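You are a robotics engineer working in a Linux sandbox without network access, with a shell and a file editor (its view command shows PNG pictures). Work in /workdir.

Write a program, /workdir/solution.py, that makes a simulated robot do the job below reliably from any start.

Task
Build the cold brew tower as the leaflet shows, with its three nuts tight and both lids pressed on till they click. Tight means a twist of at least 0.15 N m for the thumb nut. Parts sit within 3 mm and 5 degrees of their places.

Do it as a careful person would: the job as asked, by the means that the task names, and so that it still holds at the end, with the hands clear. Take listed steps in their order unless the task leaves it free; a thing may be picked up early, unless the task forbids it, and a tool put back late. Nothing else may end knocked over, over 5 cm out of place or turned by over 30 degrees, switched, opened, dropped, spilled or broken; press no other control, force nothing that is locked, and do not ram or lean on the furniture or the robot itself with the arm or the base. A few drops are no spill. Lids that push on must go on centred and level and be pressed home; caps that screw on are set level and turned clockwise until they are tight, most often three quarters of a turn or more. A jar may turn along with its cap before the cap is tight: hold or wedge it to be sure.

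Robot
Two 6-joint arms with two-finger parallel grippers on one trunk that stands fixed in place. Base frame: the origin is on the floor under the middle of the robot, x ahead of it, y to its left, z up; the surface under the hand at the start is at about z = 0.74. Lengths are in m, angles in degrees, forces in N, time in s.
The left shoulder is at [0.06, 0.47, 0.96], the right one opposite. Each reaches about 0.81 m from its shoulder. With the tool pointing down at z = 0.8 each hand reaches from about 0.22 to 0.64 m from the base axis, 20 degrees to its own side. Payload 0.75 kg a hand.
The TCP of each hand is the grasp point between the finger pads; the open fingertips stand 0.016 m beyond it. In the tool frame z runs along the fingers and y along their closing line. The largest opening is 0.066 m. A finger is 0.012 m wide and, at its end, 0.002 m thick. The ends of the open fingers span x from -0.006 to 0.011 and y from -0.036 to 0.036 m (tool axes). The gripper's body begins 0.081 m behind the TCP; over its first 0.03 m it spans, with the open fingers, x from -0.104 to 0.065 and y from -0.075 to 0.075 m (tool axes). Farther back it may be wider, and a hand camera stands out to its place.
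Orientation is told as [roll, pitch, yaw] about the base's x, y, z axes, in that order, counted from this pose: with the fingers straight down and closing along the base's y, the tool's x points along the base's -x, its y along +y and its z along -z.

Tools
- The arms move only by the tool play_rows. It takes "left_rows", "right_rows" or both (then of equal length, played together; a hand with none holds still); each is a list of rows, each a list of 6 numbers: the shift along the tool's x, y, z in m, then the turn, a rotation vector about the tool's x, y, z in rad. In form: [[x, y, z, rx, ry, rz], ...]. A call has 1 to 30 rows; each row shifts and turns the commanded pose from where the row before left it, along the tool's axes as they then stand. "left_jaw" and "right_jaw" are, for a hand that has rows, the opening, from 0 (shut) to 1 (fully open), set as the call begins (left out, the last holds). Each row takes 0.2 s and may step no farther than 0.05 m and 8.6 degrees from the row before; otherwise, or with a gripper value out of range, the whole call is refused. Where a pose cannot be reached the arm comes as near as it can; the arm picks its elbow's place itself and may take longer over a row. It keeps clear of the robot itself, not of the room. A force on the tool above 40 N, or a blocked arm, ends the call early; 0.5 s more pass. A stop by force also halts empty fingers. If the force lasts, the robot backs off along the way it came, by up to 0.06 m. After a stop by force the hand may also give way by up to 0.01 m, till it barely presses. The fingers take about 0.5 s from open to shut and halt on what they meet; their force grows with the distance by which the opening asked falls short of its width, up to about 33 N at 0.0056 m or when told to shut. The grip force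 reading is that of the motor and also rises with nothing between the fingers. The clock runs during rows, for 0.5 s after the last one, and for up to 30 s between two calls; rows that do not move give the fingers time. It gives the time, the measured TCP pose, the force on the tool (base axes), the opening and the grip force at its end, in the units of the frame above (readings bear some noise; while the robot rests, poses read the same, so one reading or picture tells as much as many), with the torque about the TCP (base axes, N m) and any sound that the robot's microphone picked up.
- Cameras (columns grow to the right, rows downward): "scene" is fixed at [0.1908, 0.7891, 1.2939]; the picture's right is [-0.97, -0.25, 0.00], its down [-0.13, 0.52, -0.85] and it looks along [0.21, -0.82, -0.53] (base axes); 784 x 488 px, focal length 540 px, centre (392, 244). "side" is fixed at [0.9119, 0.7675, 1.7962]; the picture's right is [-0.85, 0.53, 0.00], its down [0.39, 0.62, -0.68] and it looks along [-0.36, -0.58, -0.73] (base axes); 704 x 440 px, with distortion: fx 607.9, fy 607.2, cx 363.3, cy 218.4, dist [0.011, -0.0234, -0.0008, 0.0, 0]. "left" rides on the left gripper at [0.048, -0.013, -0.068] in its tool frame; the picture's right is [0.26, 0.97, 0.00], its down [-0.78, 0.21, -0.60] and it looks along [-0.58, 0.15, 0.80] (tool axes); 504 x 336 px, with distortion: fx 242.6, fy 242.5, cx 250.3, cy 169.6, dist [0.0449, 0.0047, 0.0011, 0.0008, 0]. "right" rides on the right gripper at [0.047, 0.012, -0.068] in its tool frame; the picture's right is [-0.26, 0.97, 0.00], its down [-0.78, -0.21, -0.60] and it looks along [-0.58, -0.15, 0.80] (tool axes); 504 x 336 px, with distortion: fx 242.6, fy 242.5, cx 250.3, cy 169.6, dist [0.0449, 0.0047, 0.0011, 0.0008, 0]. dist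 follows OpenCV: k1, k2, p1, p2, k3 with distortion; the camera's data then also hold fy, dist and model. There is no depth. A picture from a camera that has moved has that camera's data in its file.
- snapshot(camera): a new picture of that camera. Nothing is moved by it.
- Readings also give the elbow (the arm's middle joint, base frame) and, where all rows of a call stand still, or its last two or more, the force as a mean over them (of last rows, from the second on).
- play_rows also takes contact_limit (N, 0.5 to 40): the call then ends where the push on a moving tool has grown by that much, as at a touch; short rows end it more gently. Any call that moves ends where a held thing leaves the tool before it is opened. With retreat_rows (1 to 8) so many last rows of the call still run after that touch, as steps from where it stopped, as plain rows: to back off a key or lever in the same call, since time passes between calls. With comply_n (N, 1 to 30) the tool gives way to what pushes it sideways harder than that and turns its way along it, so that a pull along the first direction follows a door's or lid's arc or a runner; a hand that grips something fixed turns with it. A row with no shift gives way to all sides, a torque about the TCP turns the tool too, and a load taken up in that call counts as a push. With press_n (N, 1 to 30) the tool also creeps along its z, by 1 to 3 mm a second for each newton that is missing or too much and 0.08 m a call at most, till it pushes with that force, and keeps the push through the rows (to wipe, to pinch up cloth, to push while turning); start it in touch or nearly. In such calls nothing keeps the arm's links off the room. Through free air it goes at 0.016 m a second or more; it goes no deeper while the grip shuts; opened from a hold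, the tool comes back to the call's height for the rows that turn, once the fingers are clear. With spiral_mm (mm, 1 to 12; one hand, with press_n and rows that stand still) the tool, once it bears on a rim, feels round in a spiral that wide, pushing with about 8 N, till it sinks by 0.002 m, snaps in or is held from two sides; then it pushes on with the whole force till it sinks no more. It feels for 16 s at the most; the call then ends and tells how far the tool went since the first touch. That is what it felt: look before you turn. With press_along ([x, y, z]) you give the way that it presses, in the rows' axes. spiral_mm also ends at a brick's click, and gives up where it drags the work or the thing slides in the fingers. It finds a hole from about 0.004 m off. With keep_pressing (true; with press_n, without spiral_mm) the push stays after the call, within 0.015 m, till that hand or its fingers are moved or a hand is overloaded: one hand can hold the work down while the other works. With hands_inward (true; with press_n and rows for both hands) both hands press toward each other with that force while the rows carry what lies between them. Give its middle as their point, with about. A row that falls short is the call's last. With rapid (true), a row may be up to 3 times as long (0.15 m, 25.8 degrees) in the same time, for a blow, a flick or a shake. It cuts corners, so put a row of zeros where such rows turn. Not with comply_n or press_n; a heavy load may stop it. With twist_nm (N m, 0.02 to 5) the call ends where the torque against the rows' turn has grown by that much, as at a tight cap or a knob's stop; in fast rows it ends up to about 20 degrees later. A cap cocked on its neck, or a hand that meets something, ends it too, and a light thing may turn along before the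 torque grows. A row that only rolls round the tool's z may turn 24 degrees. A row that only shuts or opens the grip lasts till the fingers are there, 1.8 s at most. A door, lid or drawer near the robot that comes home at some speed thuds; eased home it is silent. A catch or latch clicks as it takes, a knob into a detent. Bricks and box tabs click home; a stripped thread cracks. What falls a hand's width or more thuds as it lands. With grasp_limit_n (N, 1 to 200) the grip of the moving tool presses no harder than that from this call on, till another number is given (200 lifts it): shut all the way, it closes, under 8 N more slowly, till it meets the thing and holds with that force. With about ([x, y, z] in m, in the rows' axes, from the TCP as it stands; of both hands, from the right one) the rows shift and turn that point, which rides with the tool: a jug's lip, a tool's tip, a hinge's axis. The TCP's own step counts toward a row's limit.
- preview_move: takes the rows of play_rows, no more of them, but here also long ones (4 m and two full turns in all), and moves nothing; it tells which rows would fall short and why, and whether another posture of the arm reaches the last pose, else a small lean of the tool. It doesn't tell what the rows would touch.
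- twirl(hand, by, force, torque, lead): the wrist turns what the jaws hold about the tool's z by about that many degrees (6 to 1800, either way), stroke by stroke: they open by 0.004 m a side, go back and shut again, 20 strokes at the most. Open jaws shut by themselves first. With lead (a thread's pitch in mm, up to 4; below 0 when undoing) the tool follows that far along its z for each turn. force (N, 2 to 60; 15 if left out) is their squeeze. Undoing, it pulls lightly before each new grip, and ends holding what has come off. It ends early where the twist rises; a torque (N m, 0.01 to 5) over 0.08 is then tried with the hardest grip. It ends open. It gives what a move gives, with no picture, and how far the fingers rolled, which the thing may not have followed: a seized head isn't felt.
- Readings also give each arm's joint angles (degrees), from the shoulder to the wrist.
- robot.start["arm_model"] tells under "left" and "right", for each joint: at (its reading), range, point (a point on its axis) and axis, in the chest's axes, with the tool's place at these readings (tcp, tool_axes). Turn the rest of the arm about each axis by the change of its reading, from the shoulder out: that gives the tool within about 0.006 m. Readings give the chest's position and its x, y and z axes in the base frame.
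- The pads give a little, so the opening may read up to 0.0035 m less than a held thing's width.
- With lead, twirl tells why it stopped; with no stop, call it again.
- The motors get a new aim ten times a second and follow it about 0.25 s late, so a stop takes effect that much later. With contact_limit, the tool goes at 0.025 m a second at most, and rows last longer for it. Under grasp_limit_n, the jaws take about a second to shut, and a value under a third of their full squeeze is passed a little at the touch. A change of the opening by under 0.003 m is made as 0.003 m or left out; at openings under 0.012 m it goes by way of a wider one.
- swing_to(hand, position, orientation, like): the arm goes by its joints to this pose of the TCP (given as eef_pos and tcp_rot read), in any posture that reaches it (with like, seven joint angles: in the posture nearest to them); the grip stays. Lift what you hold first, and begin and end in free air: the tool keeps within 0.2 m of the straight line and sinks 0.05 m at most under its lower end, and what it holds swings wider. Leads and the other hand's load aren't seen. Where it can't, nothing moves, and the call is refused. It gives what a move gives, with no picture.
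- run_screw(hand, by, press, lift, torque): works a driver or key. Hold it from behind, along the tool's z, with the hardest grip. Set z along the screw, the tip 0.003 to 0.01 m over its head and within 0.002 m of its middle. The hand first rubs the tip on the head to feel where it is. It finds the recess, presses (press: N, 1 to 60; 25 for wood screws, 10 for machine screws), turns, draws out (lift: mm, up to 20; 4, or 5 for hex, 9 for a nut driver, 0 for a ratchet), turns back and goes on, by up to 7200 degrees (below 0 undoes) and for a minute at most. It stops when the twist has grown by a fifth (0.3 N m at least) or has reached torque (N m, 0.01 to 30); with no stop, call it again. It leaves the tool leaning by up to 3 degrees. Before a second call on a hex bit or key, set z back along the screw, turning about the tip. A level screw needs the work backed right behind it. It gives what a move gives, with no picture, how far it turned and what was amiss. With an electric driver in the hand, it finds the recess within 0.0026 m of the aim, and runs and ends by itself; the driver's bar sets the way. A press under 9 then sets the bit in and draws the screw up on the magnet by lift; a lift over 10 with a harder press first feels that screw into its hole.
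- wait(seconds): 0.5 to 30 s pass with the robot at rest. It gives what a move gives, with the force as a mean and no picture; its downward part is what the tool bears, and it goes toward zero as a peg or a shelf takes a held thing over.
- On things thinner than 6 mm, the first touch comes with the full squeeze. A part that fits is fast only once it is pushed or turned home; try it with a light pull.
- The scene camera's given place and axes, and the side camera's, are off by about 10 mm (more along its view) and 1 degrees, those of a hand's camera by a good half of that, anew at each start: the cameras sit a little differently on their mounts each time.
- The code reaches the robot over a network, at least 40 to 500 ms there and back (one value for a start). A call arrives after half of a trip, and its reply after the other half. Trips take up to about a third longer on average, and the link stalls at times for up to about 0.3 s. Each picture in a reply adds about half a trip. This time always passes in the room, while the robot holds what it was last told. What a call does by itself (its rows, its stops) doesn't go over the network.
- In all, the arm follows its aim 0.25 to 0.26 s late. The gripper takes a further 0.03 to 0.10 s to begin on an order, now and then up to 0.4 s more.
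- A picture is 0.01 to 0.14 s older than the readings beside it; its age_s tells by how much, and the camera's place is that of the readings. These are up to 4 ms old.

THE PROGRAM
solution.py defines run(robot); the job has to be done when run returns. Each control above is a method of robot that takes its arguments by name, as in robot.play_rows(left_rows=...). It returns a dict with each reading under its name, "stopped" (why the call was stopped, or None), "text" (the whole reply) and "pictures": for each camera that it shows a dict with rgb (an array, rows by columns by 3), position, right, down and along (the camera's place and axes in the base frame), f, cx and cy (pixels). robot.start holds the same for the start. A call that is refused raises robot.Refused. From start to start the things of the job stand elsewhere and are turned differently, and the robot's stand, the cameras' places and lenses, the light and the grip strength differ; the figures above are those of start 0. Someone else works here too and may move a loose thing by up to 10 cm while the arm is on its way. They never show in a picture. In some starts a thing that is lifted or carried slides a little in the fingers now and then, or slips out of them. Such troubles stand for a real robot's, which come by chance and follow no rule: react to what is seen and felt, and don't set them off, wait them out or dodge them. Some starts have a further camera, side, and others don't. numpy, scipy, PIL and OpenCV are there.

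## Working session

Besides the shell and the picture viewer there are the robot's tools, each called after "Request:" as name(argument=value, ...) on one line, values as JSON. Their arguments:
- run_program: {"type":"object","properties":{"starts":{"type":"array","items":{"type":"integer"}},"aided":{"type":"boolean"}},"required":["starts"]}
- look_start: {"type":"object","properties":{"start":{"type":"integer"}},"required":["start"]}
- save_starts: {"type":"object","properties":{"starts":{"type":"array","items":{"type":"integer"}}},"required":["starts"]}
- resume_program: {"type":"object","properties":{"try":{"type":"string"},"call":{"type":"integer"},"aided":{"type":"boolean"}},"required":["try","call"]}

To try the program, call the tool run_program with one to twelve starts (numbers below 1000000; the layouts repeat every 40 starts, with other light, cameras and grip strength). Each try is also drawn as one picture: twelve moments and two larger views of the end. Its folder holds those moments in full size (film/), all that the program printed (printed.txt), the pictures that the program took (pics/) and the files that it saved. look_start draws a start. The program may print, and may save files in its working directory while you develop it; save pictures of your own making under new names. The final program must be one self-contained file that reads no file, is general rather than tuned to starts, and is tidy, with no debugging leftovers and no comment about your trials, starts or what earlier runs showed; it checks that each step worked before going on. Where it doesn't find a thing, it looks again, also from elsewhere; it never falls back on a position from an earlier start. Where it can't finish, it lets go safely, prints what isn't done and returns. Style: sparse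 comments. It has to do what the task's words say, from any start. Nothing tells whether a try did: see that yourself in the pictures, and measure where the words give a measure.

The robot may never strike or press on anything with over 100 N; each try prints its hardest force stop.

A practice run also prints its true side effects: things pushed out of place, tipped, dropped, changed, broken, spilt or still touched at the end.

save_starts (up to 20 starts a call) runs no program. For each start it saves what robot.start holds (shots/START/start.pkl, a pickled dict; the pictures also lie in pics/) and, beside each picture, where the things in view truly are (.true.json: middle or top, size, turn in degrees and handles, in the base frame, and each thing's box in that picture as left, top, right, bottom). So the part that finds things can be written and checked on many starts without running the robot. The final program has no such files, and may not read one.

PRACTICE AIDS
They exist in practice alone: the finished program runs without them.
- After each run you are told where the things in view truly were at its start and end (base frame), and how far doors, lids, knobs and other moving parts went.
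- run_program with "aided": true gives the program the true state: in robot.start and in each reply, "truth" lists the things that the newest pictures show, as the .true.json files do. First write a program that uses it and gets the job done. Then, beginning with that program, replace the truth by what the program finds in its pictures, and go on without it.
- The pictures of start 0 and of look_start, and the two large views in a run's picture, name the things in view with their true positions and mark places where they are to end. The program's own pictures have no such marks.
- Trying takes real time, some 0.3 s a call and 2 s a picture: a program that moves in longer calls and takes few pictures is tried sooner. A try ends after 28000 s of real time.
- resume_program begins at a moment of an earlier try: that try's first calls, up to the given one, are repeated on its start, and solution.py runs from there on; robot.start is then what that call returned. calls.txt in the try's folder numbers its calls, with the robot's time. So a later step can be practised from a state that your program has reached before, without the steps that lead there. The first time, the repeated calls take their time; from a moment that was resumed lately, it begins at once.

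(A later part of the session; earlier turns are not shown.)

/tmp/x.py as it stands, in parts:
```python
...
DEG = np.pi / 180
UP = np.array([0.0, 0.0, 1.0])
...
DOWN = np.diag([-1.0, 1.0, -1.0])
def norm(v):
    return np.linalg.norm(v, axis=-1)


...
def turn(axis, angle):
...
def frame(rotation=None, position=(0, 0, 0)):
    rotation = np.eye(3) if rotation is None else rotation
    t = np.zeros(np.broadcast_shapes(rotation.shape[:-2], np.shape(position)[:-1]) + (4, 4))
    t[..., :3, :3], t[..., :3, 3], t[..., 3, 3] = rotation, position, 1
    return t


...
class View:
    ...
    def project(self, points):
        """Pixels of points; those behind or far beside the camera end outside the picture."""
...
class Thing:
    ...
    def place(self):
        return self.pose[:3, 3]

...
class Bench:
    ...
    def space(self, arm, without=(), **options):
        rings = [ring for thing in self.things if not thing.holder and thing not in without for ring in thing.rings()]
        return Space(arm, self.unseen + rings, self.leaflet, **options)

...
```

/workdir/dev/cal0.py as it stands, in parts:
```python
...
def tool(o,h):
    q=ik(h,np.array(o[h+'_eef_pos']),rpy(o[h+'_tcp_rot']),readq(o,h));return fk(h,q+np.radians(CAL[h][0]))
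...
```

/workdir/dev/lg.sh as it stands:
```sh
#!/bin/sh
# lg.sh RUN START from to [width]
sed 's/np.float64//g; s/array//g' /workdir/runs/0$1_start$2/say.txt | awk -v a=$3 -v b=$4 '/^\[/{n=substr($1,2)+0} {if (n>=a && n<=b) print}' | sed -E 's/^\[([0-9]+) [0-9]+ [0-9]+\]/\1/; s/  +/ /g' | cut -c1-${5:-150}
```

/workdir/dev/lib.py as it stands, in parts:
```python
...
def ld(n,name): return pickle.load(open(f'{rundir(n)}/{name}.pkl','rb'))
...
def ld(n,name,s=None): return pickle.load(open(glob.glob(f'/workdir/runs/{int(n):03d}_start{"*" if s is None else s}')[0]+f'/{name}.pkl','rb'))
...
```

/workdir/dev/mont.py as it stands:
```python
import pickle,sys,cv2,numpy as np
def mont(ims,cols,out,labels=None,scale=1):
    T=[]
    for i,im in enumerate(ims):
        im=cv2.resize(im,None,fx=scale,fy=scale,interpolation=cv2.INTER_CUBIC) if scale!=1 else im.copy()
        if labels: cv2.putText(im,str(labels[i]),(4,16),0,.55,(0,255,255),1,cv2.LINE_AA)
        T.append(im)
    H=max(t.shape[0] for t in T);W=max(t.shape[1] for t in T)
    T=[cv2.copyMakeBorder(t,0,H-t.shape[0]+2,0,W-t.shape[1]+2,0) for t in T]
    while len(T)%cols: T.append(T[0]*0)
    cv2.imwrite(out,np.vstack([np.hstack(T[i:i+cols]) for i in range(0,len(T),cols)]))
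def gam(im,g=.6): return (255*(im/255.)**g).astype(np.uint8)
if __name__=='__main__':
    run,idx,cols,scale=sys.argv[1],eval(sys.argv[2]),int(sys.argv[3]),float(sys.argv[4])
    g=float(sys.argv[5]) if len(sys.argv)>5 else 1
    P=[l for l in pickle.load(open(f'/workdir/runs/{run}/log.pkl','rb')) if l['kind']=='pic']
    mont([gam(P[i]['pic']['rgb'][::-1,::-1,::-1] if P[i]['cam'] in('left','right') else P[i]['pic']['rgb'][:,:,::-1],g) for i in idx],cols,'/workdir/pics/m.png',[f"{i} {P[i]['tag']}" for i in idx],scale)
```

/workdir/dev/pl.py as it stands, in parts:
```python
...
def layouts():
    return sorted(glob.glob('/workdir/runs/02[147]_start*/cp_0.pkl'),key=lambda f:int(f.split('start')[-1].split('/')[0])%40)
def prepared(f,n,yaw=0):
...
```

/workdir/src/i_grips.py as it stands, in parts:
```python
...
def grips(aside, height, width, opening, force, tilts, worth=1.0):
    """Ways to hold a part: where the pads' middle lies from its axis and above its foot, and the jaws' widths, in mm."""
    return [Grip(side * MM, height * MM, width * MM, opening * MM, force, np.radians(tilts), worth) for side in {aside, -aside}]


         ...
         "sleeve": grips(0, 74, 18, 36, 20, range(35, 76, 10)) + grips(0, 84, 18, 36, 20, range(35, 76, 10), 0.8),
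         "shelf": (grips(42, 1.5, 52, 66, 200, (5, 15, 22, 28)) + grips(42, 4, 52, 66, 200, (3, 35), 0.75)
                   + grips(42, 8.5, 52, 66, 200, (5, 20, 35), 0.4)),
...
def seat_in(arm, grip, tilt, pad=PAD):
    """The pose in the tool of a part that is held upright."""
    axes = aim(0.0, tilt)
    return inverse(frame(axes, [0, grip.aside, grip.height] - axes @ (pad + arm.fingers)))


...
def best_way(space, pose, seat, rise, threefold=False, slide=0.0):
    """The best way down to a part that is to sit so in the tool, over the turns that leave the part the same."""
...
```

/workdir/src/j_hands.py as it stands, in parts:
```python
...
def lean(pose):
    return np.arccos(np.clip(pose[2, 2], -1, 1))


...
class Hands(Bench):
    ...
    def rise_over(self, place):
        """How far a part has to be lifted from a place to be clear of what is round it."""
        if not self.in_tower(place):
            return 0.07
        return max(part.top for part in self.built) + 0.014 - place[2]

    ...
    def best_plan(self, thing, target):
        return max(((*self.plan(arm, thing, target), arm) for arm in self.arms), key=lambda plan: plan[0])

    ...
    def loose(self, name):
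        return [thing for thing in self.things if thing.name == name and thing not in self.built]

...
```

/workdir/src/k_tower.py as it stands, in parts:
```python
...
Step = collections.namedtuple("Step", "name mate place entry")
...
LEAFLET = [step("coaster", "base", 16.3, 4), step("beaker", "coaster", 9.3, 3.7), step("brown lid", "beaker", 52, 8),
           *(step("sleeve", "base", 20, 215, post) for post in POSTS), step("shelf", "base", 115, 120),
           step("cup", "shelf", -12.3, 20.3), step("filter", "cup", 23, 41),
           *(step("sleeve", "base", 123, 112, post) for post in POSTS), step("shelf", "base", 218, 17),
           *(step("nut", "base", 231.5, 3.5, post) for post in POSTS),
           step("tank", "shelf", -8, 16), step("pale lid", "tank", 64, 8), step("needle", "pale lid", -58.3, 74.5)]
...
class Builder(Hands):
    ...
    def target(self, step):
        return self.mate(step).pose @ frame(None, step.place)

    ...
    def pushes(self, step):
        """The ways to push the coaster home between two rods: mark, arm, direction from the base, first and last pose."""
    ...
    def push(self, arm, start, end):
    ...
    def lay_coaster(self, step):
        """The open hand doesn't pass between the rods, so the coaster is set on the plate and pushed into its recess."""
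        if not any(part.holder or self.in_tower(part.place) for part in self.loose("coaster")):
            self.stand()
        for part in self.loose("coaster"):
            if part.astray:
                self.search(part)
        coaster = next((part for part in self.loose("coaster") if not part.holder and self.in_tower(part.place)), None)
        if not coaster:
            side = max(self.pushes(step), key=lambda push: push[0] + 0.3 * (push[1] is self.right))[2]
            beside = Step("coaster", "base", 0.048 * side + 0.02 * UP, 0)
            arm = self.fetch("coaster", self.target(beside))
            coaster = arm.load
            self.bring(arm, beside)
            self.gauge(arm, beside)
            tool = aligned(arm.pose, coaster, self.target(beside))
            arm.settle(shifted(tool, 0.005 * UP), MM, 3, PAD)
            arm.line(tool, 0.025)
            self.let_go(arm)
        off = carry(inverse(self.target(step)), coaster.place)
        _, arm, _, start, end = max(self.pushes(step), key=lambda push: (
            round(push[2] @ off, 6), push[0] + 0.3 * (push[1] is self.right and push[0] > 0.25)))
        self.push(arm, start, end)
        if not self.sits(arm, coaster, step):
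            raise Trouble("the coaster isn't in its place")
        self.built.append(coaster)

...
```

```bash
cd /workdir/dev; cat > s3.py <<'EOF'
from pl import *
for f in layouts():
    s=int(f.split('start')[-1].split('/')[0])
    if s%40 not in (10,13,15,21,26,2,30): continue
    b=prepared(f,6); tg=b.target(LEAFLET[6]); t=min(b.loose('shelf'),key=lambda t:norm(t.place-tg[:3,3]))
    print(s%40,(b.built[0].place[:2]*1000).round(),(t.place[:2]*1000).round())
    for arm in b.arms:
        out=[]
        for h,tilt in [(1.5,5),(1.5,10),(1.5,15),(1.5,22),(1.5,28),(4,35),(4,40)]:
            best=(0,0,0,0)
            for grip in grips(42,h,52,66,200,(tilt,)):
                here=b.space(arm,[t],width=.066,other=False);there=b.space(arm,[t],width=.059,other=False)
                for spin in range(0,120,5):
                    seat=seat_in(arm,grip,tilt*DEG)@frame(turn(2,spin*DEG))
                    put=best_way(there,tg,seat,b.rise_over(tg[:3,3]),True,.036)
                    if put.mark>best[0]:
                        take=best_way(here,t.pose,seat,.07,True)
                        m=min(put.mark,.8*take.mark+.2*put.mark,1.25*take.mark)
                        if m>best[0]: best=(m,put.mark,put.short,take.mark)
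            out.append(f't{tilt}: {best[0]:.2f} p{best[1]:.2f}/{best[2]*1000:.0f} k{best[3]:.2f}')
        print('  ',arm.hand[0],' | '.join(out),flush=True)
EOF
OMP_NUM_THREADS=1 timeout 550 python3 s3.py; ./lg.sh 29 77 560 640 190
```

```text
2 [370. -20.] [398. 220.]
   l t5: 0.79 p0.79/0 k1.29 | t10: 1.04 p1.04/0 k1.28 | t15: 0.50 p0.50/36 k1.27 | t22: 0.42 p0.42/36 k1.25 | t28: 0.63 p0.63/36 k1.25 | t35: 0.86 p0.86/36 k1.26 | t40: 0.92 p0.92/36 k1.26
   r t5: 0.00 p0.00/0 k0.00 | t10: 0.00 p0.00/0 k0.00 | t15: 0.00 p0.00/0 k0.00 | t22: 0.00 p0.00/0 k0.00 | t28: 0.00 p0.00/0 k0.00 | t35: 0.00 p0.00/0 k0.00 | t40: 0.00 p0.00/0 k0.00
10 [335. -85.] [344.  89.]
   l t5: 0.00 p0.00/0 k0.00 | t10: 0.00 p0.00/0 k0.00 | t15: 0.07 p0.07/36 k1.31 | t22: 0.39 p0.39/36 k1.29 | t28: 0.60 p0.60/36 k1.28 | t35: 0.86 p0.86/36 k1.30 | t40: 0.92 p0.92/36 k1.29
   r t5: 0.54 p0.72/36 k0.50 | t10: 0.63 p0.77/0 k0.60 | t15: 0.50 p0.50/36 k1.14 | t22: 0.42 p0.42/36 k0.54 | t28: 0.56 p0.63/36 k0.54 | t35: 0.67 p0.67/36 k0.69 | t40: 0.80 p0.80/0 k1.20
13 [360. -60.] [395. 108.]
   l t5: 0.00 p0.00/0 k0.00 | t10: 0.05 p0.05/36 k1.32 | t15: 0.32 p0.32/36 k1.31 | t22: 0.40 p0.40/36 k1.30 | t28: 0.61 p0.61/36 k1.29 | t35: 0.86 p0.86/36 k1.31 | t40: 0.92 p0.92/36 k1.31
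   r t5: 0.00 p0.00/0 k0.00 | t10: 0.00 p0.00/0 k0.00 | t15: 0.00 p0.00/0 k0.00 | t22: 0.05 p0.05/12 k0.18 | t28: 0.00 p0.00/24 k0.21 | t35: 0.24 p0.24/36 k0.41 | t40: 0.23 p0.23/36 k0.33
15 [360. -75.] [402. 153.]
   l t5: 0.00 p0.00/0 k0.00 | t10: 0.00 p0.00/0 k0.00 | t15: 0.01 p0.01/36 k1.33 | t22: 0.28 p0.28/36 k1.32 | t28: 0.59 p0.59/36 k1.31 | t35: 0.86 p0.86/36 k1.31 | t40: 0.92 p0.92/36 k1.31
   r t5: 0.00 p0.00/0 k0.00 | t10: 0.00 p0.00/0 k0.00 | t15: 0.00 p0.00/0 k0.00 | t22: 0.00 p0.00/0 k0.00 | t28: 0.00 p0.00/0 k0.00 | t35: 0.00 p0.00/0 k0.00 | t40: 0.02 p0.02/24 k0.10
21 [335. -60.] [349. 164.]
   l t5: 0.12 p0.12/36 k1.34 | t10: 0.36 p0.36/36 k1.34 | t15: 0.47 p0.47/36 k1.34 | t22: 0.42 p0.42/36 k1.31 | t28: 0.63 p0.63/36 k1.30 | t35: 0.86 p0.86/36 k1.31 | t40: 0.92 p0.92/36 k1.30
   r t5: 0.00 p0.00/0 k0.00 | t10: 0.00 p0.00/0 k0.00 | t15: 0.00 p0.00/0 k0.00 | t22: 0.00 p0.00/0 k0.00 | t28: 0.00 p0.00/0 k0.00 | t35: 0.02 p0.02/36 k0.09 | t40: 0.23 p0.23/36 k0.40
26 [360. -75.] [396. 103.]
   l t5: 0.00 p0.00/0 k0.00 | t10: 0.00 p0.00/0 k0.00 | t15: 0.00 p0.00/0 k0.00 | t22: 0.28 p0.28/36 k1.29 | t28: 0.54 p0.54/36 k1.28 | t35: 0.85 p0.85/36 k1.30 | t40: 0.92 p0.92/36 k1.30
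   r t5: 0.00 p0.00/0 k0.00 | t10: 0.00 p0.00/0 k0.00 | t15: 0.00 p0.00/0 k0.00 | t22: 0.05 p0.31/36 k0.04 | t28: 0.39 p0.39/36 k0.41 | t35: 0.69 p0.86/36 k0.65 | t40: 0.73 p0.92/36 k0.68
30 [370. -20.] [415. 194.]
   l t5: 0.71 p0.71/0 k1.34 | t10: 0.97 p0.97/0 k1.34 | t15: 0.50 p0.50/36 k1.34 | t22: 0.42 p0.42/36 k1.33 | t28: 0.63 p0.63/36 k1.32 | t35: 0.86 p0.86/36 k1.31 | t40: 0.92 p0.92/36 k1.31
   r t5: 0.00 p0.00/0 k0.00 | t10: 0.00 p0.00/0 k0.00 | t15: 0.00 p0.00/0 k0.00 | t22: 0.00 p0.00/0 k0.00 | t28: 0.00 p0.00/0 k0.00 | t35: 0.00 p0.00/0 k0.00 | t40: 0.00 p0.00/0 k0.00
560 probed [ 0.29 -0.22 218.98] [ -0.55 -0.59 -12.23] [ 1.5 -10.3 1.8]
566 in hand 1 [1.04] 1.04 [74. 79. 86.] pad [-0.02 0.02 0.42] foot [-0.29 -0.32 0.45] [-0.3 0.33 -0.39] 17.1 arms [-0.27 -1.32 2.63]
566 gauge 221/240 18/19 131/185 [0.77 0.78 0.59] tower [-0.05 -0.08 0.35] [-0. 0. -0.01] local [-0.05 0.04 0. ] foot [0.05 0.05 0.01]
566 in? [ 1.31 -11.95 0.38]
567 lower 169 [0.5 0.05 0.25] [ 0.5 -0.6 2. ]
568 lower 135 [-0.13 0.15 0.3 ] [ 0.3 -1.3 2.6]
569 lower 101 [-1.14 0.07 1.15] [ 0.7 -0.4 2.6]
570 lower 67 [-1.76 -0.26 0.51] [ 0.1 -0.7 1.6]
571 lower 33 [-1.1 -0.23 1.05] [ 0.8 -0.4 2.8]
572 lower -2 [-1.32 -0.49 1.14] [ 0.9 -1. 2. ]
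580 tower 0.71 [0.68 0.74] [617. 639.] [ 1.2 -0.68 -1.19] [ 0.02 -0.04 -0.28] 0.31 arms [0.77 0.01 0.24]
580 CHECK sleeve 1.12 [-0.62 -0.42 0.54] [0.07 0.13]
580 CHECKPOINT 6
580 ===== shelf
586 inspect shelf 0.89 [ 0.16 -0.42 -1.28] [364.75 107.03 758.86]
586 plan shelf left 0.56 (0.042, 35, 0.004, ([-35., 44., 88., -47., 50., 109.]))
590 last look 0.73 117.0 0.88 [ 0.87 -0.66 1.12]
594 reach [ 1.27 -0.5 0.76] [-5.3 2.4 2.2]
595 reach [0.01 1.49 0.34] [ 5.3 -3.8 -3.1]
596 reach [0.08 0.93 1.26] [-4. 2.6 1.9]
598 grip 52.5 [ 1.12 -1.62 0.39]
600 in hand 1 [0.99] 1.03 [105.] pad [-0.52 -0.75 1.7 ] foot [-0.69 -0.56 0.79] [-0.97 -4.78 0.39] 51.6 arms [0. 0. 0.]
600 bring -0.3 [[-72.0, 37.0, 50.0, 30.0, 85.0, -77.0], [-72.0, 42.0, 67.0, 33.0, 66.0, -89.0]]
600 TROUBLE Awkward('no way to bring the shelf in')
606 in hand 1 [0.96] 0.99 [110. 192.] pad [0.65 0.07 0.2 ] foot [ 0.88 -0.26 -0.42] [-0.42 -0.62 0.89] 51.6 arms [ 0.99 -4.7 0.44]
611 set down shelf [365.6 104.82 759.98]
618 tower 0.76 [0.78 0.74] [616. 619.] [-1.53 -0.27 -0.64] [-0.02 0.01 0.1 ] 0.3 arms [0.24 1.18 2.04]
618 tower 0.76 [0.77 0.74] [616. 619.] [ 0.13 -0.04 -0.42] [-0.02 0.01 -0.01] 0.3 arms [0.33 1.17 1.7 ]
618 tower 0.76 [0.78 0.74] [616. 619.] [ 0.05 -0.02 -0.26] [-0.01 0. -0.01] 0.3 arms [0.37 1.15 1.5 ]
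623 inspect shelf 1.01 [ 0.89 2.93 -0.62] [366.49 107.75 759.36]
623 plan shelf left 0.56 (0.042, 35, 0.004, ([-42., 63., 48., -27., 92., 132.]))
628 last look 0.77 123.0 0.8 [ 0.4 -0.48 0.22]
633 reach [ 0.47 -1.21 1.38] [-4. 3.7 1.4]
634 reach [-1.09 0.94 -1.29] [-0.1 0.2 1.2]
635 reach [ 0.63 -0.73 -0.3 ] [ 0.7 -0.7 -0.5]
636 grip 52.8 [ 0.33 -0.72 0.39]
638 in hand 1 [1.01] 1.06 [104.] pad [1.01 0.85 1.8 ] foot [0.99 0.75 0.85] [-0.91 -5.79 0.6 ] 51.6 arms [0. 0. 0.]
638 bring -0.33 [[-71.0, 37.0, 50.0, 28.0, 85.0, -77.0], [-71.0, 42.0, 67.0, 31.0, 66.0, -88.0]]
638 TROUBLE Awkward('no way to bring the shelf in')
```

```bash
cd /workdir/dev; sed -i 's/200, (5, 15, 22, 28))/200, (5, 10, 15, 22, 28))/' ../src/i_grips.py; cat > s4.py <<'EOF'
from pl import *
for f in layouts():
    s=int(f.split('start')[-1].split('/')[0])
    if s%40 not in (0,2,8,10,13,14,15,21,26): continue
    b=prepared(f,0); st=LEAFLET[0]; t=b.loose('coaster')[0]
    side = max(b.pushes(st), key=lambda push: push[0] + 0.3 * (push[1] is b.right))[2]
    out=[]
    for d in (.048,.051,.054):
        m,grip,way,arm=b.best_plan(t,b.target(Step("coaster","base",d*side+.02*UP,0)))
        out.append(f'{arm.hand[0]} {m:.2f} t{np.degrees(lean(way.tool@frame(DOWN))):2.0f}' if grip else '-')
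    print(s%40,(b.built[0].place[:2]*1000).round(),side,out,flush=True)
EOF
OMP_NUM_THREADS=1 timeout 550 python3 s4.py; grep -h "plan coaster\|CHECK coaster" ../runs/029_start*/say.txt | cut -c1-100; ./lg.sh 29 85 260 300 150
```

```text
0 [335. -20.] [ 0.5  -0.87  0.  ] ['r 0.49 t30', 'r 0.49 t30', 'r 0.49 t30']
2 [370. -20.] [ 0.5  -0.87  0.  ] ['r 0.49 t30', 'r 0.49 t30', 'r 0.49 t30']
8 [360.  65.] [ 0.5  -0.87  0.  ] ['r 0.49 t30', 'r 0.49 t30', 'r 0.49 t30']
10 [335. -85.] [ 0.5  -0.87  0.  ] ['r 0.49 t30', 'r 0.49 t30', 'r 0.49 t30']
13 [360. -60.] [ 0.5  -0.87  0.  ] ['r 0.49 t30', 'r 0.49 t30', 'r 0.49 t30']
14 [ 335. -125.] [ 0.5  -0.87  0.  ] ['r 0.49 t30', 'r 0.49 t30', 'r 0.49 t30']
15 [360. -75.] [ 0.5  -0.87  0.  ] ['r 0.49 t30', 'r 0.49 t30', 'r 0.49 t30']
21 [335. -60.] [ 0.5  -0.87  0.  ] ['r 0.49 t30', 'r 0.49 t30', 'r 0.49 t30']
26 [360. -75.] [ 0.5  -0.87  0.  ] ['r 0.49 t30', 'r 0.49 t30', 'r 0.49 t30']
[137 268 369] plan coaster right 0.49 (0.0, 30, 0.012, array([ 36.,  39.,  96., -24.,  67., 145.]))
[193 378 471] CHECK coaster 0.94 [ 0.41 -0.9  -0.38] [-0.15 -0.16]
[157 337 423] plan coaster right 0.49 (0.0, 30, 0.012, array([ 52.,  31., 115., -30.,  56., 146.]))
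[204 452 535] CHECK coaster 0.8 [ 0.35 -0.24 -1.08] [-0.67 -0.58]
[135 278 372] plan coaster right 0.49 (0.0, 30, 0.012, array([   6.,   30.,  115.,   29.,   57., -14
[187 383 467] CHECK coaster 0.81 [-0.6  -0.79 -1.43] [-0.91  0.07]
[139 284 389] plan coaster right 0.49 (0.0, 30, 0.012, array([ 48.,  26., 125., -34.,  51., 147.]))
[194 398 494] CHECK coaster 0.8 [ 0.7  -0.12 -1.23] [-1.03  1.11]
[158 357 420] plan coaster right 0.49 (0.0, 30, 0.012, array([ 46.,  37., 101., -25.,  64., 145.]))
[211 484 545] CHECK coaster 0.84 [ 0.24 -1.26 -1.41] [-0.56  0.34]
[134 290 377] plan coaster right 0.49 (0.0, 30, 0.012, array([  29.,   39.,   97.,   23.,   67., -14
[189 402 476] CHECK coaster 0.79 [ 0.3   0.71 -0.68] [-0.4   0.04]
[204 432 532] plan coaster right 0.49 (0.0, 30, 0.012, array([  39.,   36.,  104.,   39.,   52., -12
[251 530 641] CHECK coaster 0.82 [ 0.33 -1.36 -1.28] [-0.89  0.95]
[136 287 389] plan coaster right 0.49 (0.0, 30, 0.012, array([ 44.,  27., 122., -32.,  53., 147.]))
[186 398 494] CHECK coaster 0.8 [ 0.33 -0.24 -0.61] [-0.28 -0.11]
[142 283 397] plan coaster right 0.49 (0.0, 30, 0.012, array([ 46.,  29., 119., -31.,  54., 147.]))
[196 403 505] plan coaster right 0.49 (0.0, 30, 0.012, array([  32.,   50.,   75.,   20.,   79., -14
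[235 481 582] plan coaster right 0.49 (0.0, 30, 0.012, array([  31.,   50.,   75.,   20.,   78., -14
[293 593 699] CHECK coaster 0.78 [ 0.39  0.35 -0.69] [-0.33  0.  ]
[140 266 375] plan coaster right 0.49 (0.0, 30, 0.012, array([ 28.,  24., 130., -64.,  31., 128.]))
[200 380 483] CHECK coaster 0.97 [ 0.63  0.68 -0.5 ] [-0.53 -0.09]
[158 307 397] plan coaster right 0.49 (0.0, 30, 0.012, array([  15.,   34.,  108.,   26.,   61., -14
[210 406 493] CHECK coaster 0.95 [ 0.28  1.47 -0.6 ] [-0.51 -0.06]
260 viewpoints 28 doubt 0.131 best 0.107
270 in hand 7 [0.75 0.72 0.69 0.7 0.37 0.61 0.68] 0.74 [313. 132. 107.] pad [ 0.09 0.15 -0.65] foot [ 0.1 0.05 -0.64] [ 0.13 -0.6 0.32] 57.0 arms [ 2.
270 gauge 353/550 980/1228 980/1228 [0.42 0.91 0.84] tower [-2.19 -0.55 -0.99] [0.13 0.03 0.62] local [-0. -0. -0.01] foot [-0. 0.37 0.25]
282 tower 0.91 [0.91] [255.] [ 1.74 0.63 -0.37] [0.07 0.1 0.67] 0.28 arms [0. 0. 0.]
293 tower 0.94 [0.94 0.94] [401. 523.] [ 0.56 0.43 -0.89] [ 0.03 0.12 -0.06] 0.34 arms [-0.19 0.03 -0.49]
293 CHECK coaster 0.78 [ 0.39 0.35 -0.69] [-0.33 0. ]
293 CHECKPOINT 1
293 ===== beaker
```

```bash
cd /workdir/dev; sed -i 's/beside = Step("coaster", "base", 0.048 \* side + 0.02 \* UP, 0)/beside = Step("coaster", "base", 0.048 * side + 0.022 * UP, 0)/' ../src/k_tower.py; cat slips.py; OMP_NUM_THREADS=1 timeout 500 python3 slips.py 2>&1 | cut -c1-220 | tail -50
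```

```text
import re,glob,sys,numpy as np
for d in sorted(glob.glob('/workdir/runs/02[47]_start*')+[g for r in sys.argv[1:] for g in glob.glob(f'/workdir/runs/0{r}_start*')]):
    out=[];part=''
    for l in open(d+'/say.txt'):
        m=re.match(r'\[(\d+) \d+ \d+\] (.*)',l)
        if not m: continue
        t=m[2]
        if t.startswith('====='): part=t[6:];first=True
        if t.startswith('grip'): first=True
        if t.startswith('DROPPED'): out.append(f'{m[1]}:{part}:DROP')
        if t.startswith('in hand'):
            g=re.search(r'() pad \[(.*?)\] foot \[(.*?)\] \[(.*?)\]',t)
            if not g: continue
            pad,rot=(np.array(g[k].split(),float) for k in (2,4))
            if abs(pad[2])>2.5 or np.linalg.norm(pad[:2])>3.2 or np.linalg.norm(rot)>6: out.append(f"{m[1]}:{part}{'*' if first else ''}:{pad.round().astype(int).tolist()}{rot.round().astype(int).tolist()}".replace(', ',','))
            first=False
    print(d[-11:],' '.join(out))
024_start53 
024_start54 353:brown lid:[1,1,-1][0,-7,0] 422:sleeve:[3,-2,0][-1,2,1] 495:sleeve:[0,-1,3][0,2,0]
024_start55 232:beaker*:[-2,-3,0][-1,-2,-1] 762:cup:[1,-3,1][0,1,0] 893:sleeve:[1,1,1][0,8,0] 1007:sleeve:[0,-1,1][0,8,0] 1030:sleeve:[0,-1,-3][0,2,-1]
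024_start56 479:brown lid:DROP 524:brown lid*:[4,0,2][0,0,-1] 713:sleeve*:[3,-1,3][0,0,0] 891:shelf:DROP
024_start57 
024_start58 270:coaster:[3,-6,-2][0,4,0] 353:coaster:[-3,7,2][0,1,0] 553:sleeve:[0,0,-3][0,-1,0] 581:sleeve:[-1,-1,-6][4,3,-5]
024_start59 328:brown lid*:[-1,-3,1][0,0,0] 717:shelf:[2,-1,-4][-4,4,7] 767:shelf:DROP
024_start60 664:shelf:[0,0,-1][0,8,0]
024_start61 498:shelf:DROP 537:shelf:DROP 579:shelf:DROP
024_start62 427:sleeve*:[2,1,1][1,10,0] 430:sleeve:[1,0,-4][0,3,0]
027_start63 527:sleeve:[-1,-1,1][0,-7,1] 803:cup:[1,0,-4][0,0,0] 898:sleeve*:[0,2,-7][1,11,-1] 902:sleeve:[0,1,-4][0,-2,0] 910:sleeve:[0,-2,-1][-1,-9,0] 913:sleeve:[0,0,3][0,-1,0] 1018:sleeve*:[-1,-3,-1][1,7,-1] 1029:sle
027_start64 
027_start65 1399:filter:[0,0,-3][0,0,0]
027_start66 555:shelf:DROP
027_start67 448:brown lid*:[0,0,-3][0,1,0] 1702:pale lid:[0,0,0][1,-9,-1]
027_start68 370:sleeve:[-1,-1,0][0,-7,1] 473:sleeve*:[-1,-1,-15][0,0,0] 876:shelf:DROP
027_start69 
027_start70 1277:shelf*:[2,-1,1][-2,-13,1]
027_start71 438:sleeve*:[2,5,-2][1,6,-1] 449:sleeve:[-1,-3,0][-1,-7,2] 552:sleeve:[0,3,-2][1,9,-1] 561:sleeve:[0,1,0][0,-8,1] 684:cup:[3,1,1][0,0,0] 1209:nut:[0,0,-1][1,6,-2]
027_start72 398:sleeve:[2,3,-2][1,9,-1] 407:sleeve:[-1,-1,-1][-1,-8,1] 409:sleeve:[1,2,1][1,8,-1] 417:sleeve:[-2,-2,0][-1,-8,0] 546:sleeve:[1,6,1][1,8,-1] 554:sleeve:[0,-2,-3][-1,-8,1] 791:sleeve*:[1,-3,2][2,2,-1]
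027_start73 
027_start74 657:filter*:[1,-1,3][0,-1,0]
```

```bash
cd /workdir/dev; ./lg.sh 29 75 205 222 200; ./lg.sh 29 75 636 649 200;  ./lg.sh 29 81 1474 1485 200; ./lg.sh 24 56 460 480 200; ./lg.sh 27 68 460 475 200; grep -h "plan cup\|plan beaker\|plan tank\|plan filter\|plan needle" ../runs/02[79]_start*/say.txt | awk '{print $5,$8,$9,$10}' | sort | uniq -c
```

```text
210 inspect beaker 0.87 [0.25 1.19 0.33] [ 513.68 -299.26 742.13]
210 plan beaker right 1.27 (0.0, 75, 0.052, ([ 45., 56., 84., -74., 84., 140.]))
216 last look 0.56 143.0 0.95 [0.09 0.14 0.26]
219 reach [-0.31 -0.55 0.58] [-3.9 -2.9 3.4]
220 grip 48.8 [ 0.06 -0.26 -0.79]
221 ODD play_rows {'stopped': 'stopped in row 5 (right hand): the held thing left the tool; the commanded pose is now the measured one', 'stopped in row 5 (right hand)': 'the held thing left the tool;
221 DROPPED beaker [ 513.07 -300.08 788.08] 0.016 stopped in row 5 (right hand): the held thing left the tool; the commanded pose is now the measured one
221 TROUBLE Halted('the beaker has slipped from the fingers')
636 inspect cup 1.42 [ 0.83 1.51 -2.44] [ 640.41 -373.71 737.17]
636 plan cup right 1.27 (0.0, 80, 0.057, ([ 20., 51., 103., 38., -58., -16.]))
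643 last look 0.61 203.0 1.4 [ 0.22 0.19 -0.06]
645 reach [0.16 2.15 0.54] [-4.4 -1.5 2.7]
646 reach [ 0.51 -0.21 0.74] [-1.6 0.7 -0.2]
647 grip 44.8 [ 0.9 -1.47 1.38]
648 ODD play_rows {'stopped': 'stopped in row 10 (right hand): the held thing left the tool; the commanded pose is now the measured one', 'stopped in row 10 (right hand)': 'the held thing left the too
648 DROPPED cup [ 638.49 -375.68 803.43] 0.007 stopped in row 10 (right hand): the held thing left the tool; the commanded pose is now the measured one
648 TROUBLE Halted('the cup has slipped from the fingers')
1474 inspect nut 0.99 [-0.2 -0.42 -0.86] [471.33 429.04 742.99]
1474 plan nut left 1.05 (0.0, 20, 0.0102, ([ 1., 40., 92., -15., 64., 147.]))
1480 last look 0.9 103.0 0.99 [ 0.46 -0.3 0.71]
1482 reach [0.27 0.36 0.94] [ 0.7 -0.4 1.6]
1483 grip 23.7 [ 0.16 -0.15 0.81]
1484 ODD play_rows {'stopped': 'stopped in row 9 (left hand): the held thing left the tool; the commanded pose is now the measured one', 'stopped in row 9 (left hand)': 'the held thing left the tool; 
1484 DROPPED nut [472.47 430. 814.71] 0.0 stopped in row 9 (left hand): the held thing left the tool; the commanded pose is now the measured one
1484 TROUBLE Halted('the nut has slipped from the fingers')
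465 tower 0.84 775 [ 0.03 0.55 -0.17] [ 0.05 0. -0.08] 0.48 [('l', (0.1)), ('r', (3.2))]
465 tower 0.84 774 [-0.02 -0.02 0.07] [0. 0.01 0.02] 0.48 [('l', (0.0)), ('r', (0.3))]
465 tower 0.84 772 [-0. 0. 0.01] [0. 0. 0.] 0.49 [('l', (0.0)), ('r', (0.0))]
469 inspect brown lid 0.93 [ 3.14 0.83 -0.05] [ 422.96 -341.21 744.69]
469 plan brown lid right 0.58 (0.0155, 9, ([ 21., 24., 119., 1., 27., -3.]))
473 last look 0.98 150 0.9 [-0.61 -0.94 0.32]
478 grip 17.8 [ 1.84 -0.96 4.55]
479 ODD play_rows {'stopped': 'stopped in row 4 (right hand): the held thing left the tool; the commanded pose is now the measured one', 'stopped in row 4 (right hand)': 'the held thing left the tool;
479 DROPPED brown lid [ 422.7 -343.26 769.21] 0.0 stopped in row 4 (right hand): the held thing left the tool; the commanded pose is now the measured one
479 TROUBLE Halted('the brown lid has slipped from the fingers')
463 inspect sleeve 1.2 [0. 0.27 0.72] [548.92 232.33 746.11]
463 plan sleeve left 1.21 (0.0, 45, ([ -41., 53., 59., 44., 82., -113.]))
468 last look 0.9 69.0 1.12 [-0.04 0.02 -0.06]
470 reach [ 0.36 -0.95 0.68] [ 0.7 -1.5 1.8]
471 grip 16.6 [-1.34 0.99 -2.7 ]
473 in hand 7 [0.69 0.66 0.63 0.62 0.51 0.28 0.86] 0.97 [85.] pad [ -1.44 -0.98 -15.19] foot [ -1.33 -0.62 -15.19] [-0.05 -0.22 0.03] 16.6 arms [0. 0. 0.]
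473 bring 1.13 [[-77.0, 29.0, 52.0, 36.0, 71.0, -56.0], [-77.0, 39.0, 81.0, 54.0, 44.0, -88.0]]
      2 beaker (-0.0235, 60, array([
      1 beaker (0.0, 70, 0.052,
      9 beaker (0.0, 75, 0.052,
      5 beaker (0.0, 75, array([
      2 beaker (0.0, 80, 0.052,
      6 beaker (0.0, 80, array([
      1 beaker (0.0235, 60, array([
      1 cup (0.0, 70, 0.057,
      3 cup (0.0, 75, 0.057,
      5 cup (0.0, 75, array([
      4 cup (0.0, 80, 0.057,
      3 cup (0.0, 80, array([
      2 cup (0.0215, 60, array([
      7 filter (0.0, 20, 0.057,
      1 filter (0.0, 20, array([
      9 filter (0.0, 30, array([
      2 needle (0.0, 19, 0.086,
      3 needle (0.0, 19, array([
      1 needle (0.0, 20, 0.086,
      1 needle (0.0, 20, array([
      2 needle (0.0, 69, 0.086,
      2 needle (0.0, 69, array([
      1 needle (0.0, 70, 0.086,
      1 needle (0.0, 70, array([
      6 tank (0.0, 20, 0.06,
      6 tank (0.0, 20, array([
      1 tank (0.0, 20, array([34.,
      2 tank (0.0, 30, array([
```

View /workdir/runs/029_start75/film.png

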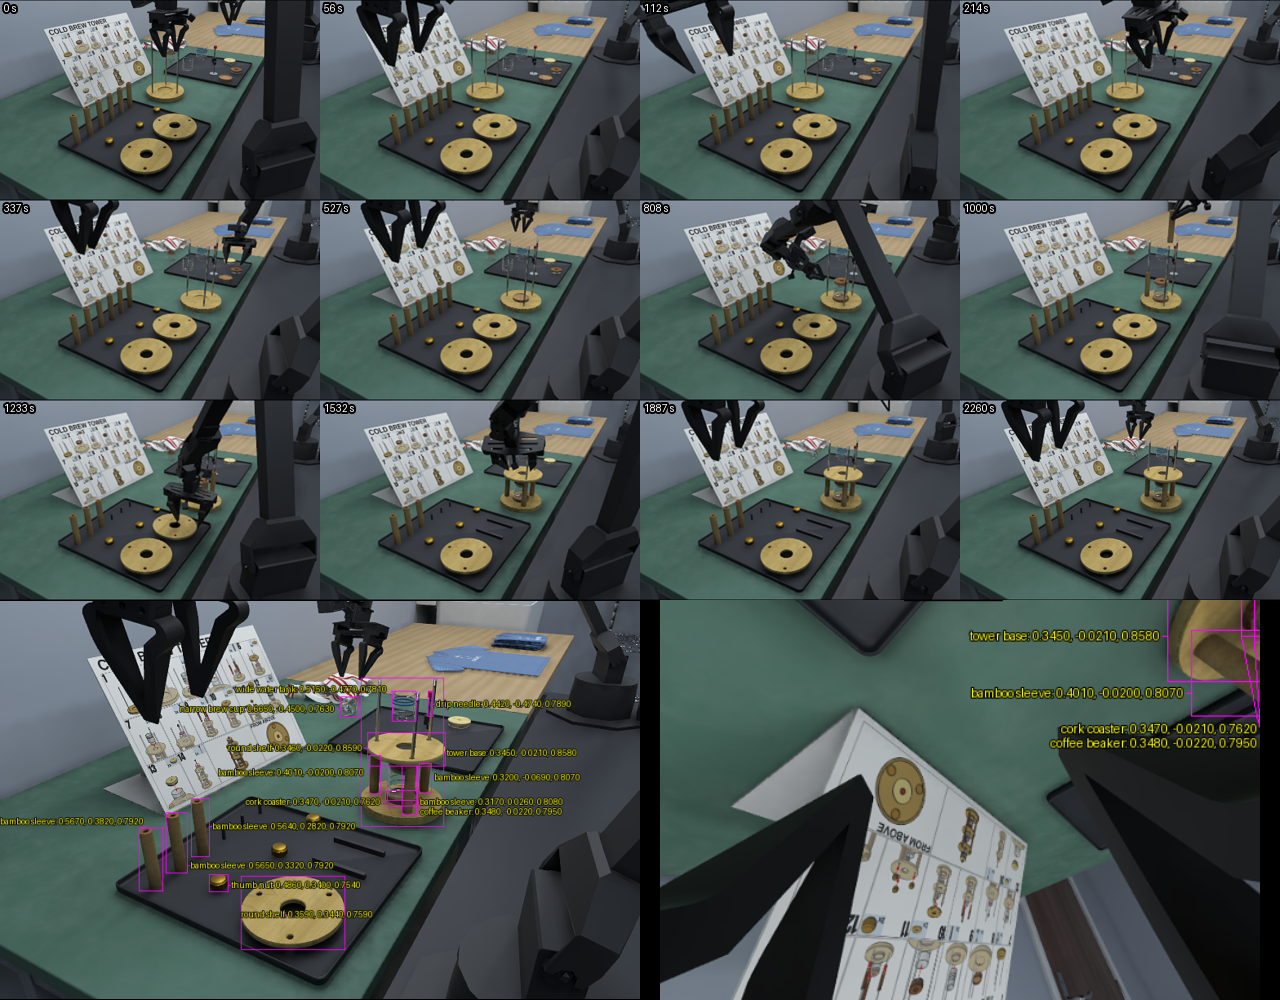

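```bash
cd /workdir/dev; ls -la ../runs/029_start75/stock*; cat > l0.py <<'EOF'
from lib import *
b,views,spots,truth=ld(29,sys.argv[1],75)
print(len(views),[t for t in truth if 'cup' in t['name']])
c=np.array([.665,-.45,.763]); ims=[]
for v in views:
    p=v.project(c)
    if (p>20).all() and (p<[484,316]).all():
        S=0.13*242/norm(v.eye-c);k=300/S;o=p-S/2
        ims.append(np.ascontiguousarray(cv2.warpAffine(np.clip(v.tones,0,255).astype(np.uint8)[...,::-1],np.array([[k,0,-o[0]*k],[0,k,-o[1]*k]]),(300,300),flags=cv2.INTER_CUBIC)[::-1,::-1]))
        print(v.arm.hand,(v.eye-c).round(2))
mont(ims[:12],4,'/workdir/pics/m.png',[str(i) for i in range(len(ims))])
EOF
OMP_NUM_THREADS=1 python3 l0.py $(ls ../runs/029_start75/ | grep stock | sort -V | sed -n 4p | sed 's/.pkl//')
```

```text
-rw-r--r-- 1 agent agent  5596855 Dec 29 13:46 ../runs/029_start75/stock1013.pkl
-rw-r--r-- 1 agent agent 10203567 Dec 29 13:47 ../runs/029_start75/stock1031.pkl
-rw-r--r-- 1 agent agent 19460663 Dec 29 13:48 ../runs/029_start75/stock1065.pkl
-rw-r--r-- 1 agent agent 17348213 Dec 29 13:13 ../runs/029_start75/stock115.pkl
-rw-r--r-- 1 agent agent  5542939 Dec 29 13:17 ../runs/029_start75/stock245.pkl
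-rw-r--r-- 1 agent agent  5537333 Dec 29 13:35 ../runs/029_start75/stock675.pkl
-rw-r--r-- 1 agent agent 10090161 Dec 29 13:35 ../runs/029_start75/stock691.pkl
-rw-r--r-- 1 agent agent 19386066 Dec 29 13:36 ../runs/029_start75/stock726.pkl
-rw-r--r-- 1 agent agent  5538725 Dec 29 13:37 ../runs/029_start75/stock746.pkl
-rw-r--r-- 1 agent agent 10094237 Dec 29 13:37 ../runs/029_start75/stock762.pkl
-rw-r--r-- 1 agent agent  5590112 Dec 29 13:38 ../runs/029_start75/stock782.pkl
-rw-r--r-- 1 agent agent 10185060 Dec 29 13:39 ../runs/029_start75/stock800.pkl
-rw-r--r-- 1 agent agent 19461580 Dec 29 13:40 ../runs/029_start75/stock834.pkl
-rw-r--r-- 1 agent agent  5592687 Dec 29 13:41 ../runs/029_start75/stock856.pkl
-rw-r--r-- 1 agent agent 10210234 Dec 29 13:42 ../runs/029_start75/stock874.pkl
-rw-r--r-- 1 agent agent 19450164 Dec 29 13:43 ../runs/029_start75/stock908.pkl
-rw-r--r-- 1 agent agent  5559823 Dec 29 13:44 ../runs/029_start75/stock933.pkl
-rw-r--r-- 1 agent agent 10173146 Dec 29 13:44 ../runs/029_start75/stock952.pkl
-rw-r--r-- 1 agent agent 19440863 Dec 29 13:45 ../runs/029_start75/stock986.pkl
15 [{'name': 'narrow brew cup', 'centre': [0.665, -0.45, 0.763], 'size': [0.046, 0.046, 0.064], 'yaw': -163.0, 'tilt': 90, 'foot_top_z': [0.735, 0.791]}]
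right [-0.21  0.16  0.22]
right [-0.11  0.08  0.2 ]
right [-0.1   0.09  0.25]
right [-0.11  0.12  0.27]
right [-0.15  0.03  0.3 ]
right [-0.16  0.01  0.24]
right [-0.07 -0.06  0.18]
right [-0.16 -0.19  0.18]
right [-0.2  -0.05  0.34]
right [-0.19 -0.18  0.34]
right [-0.24 -0.08  0.26]
right [-0.3  -0.12  0.28]
right [-0.27  0.21  0.29]
right [-0.25  0.18  0.37]
```

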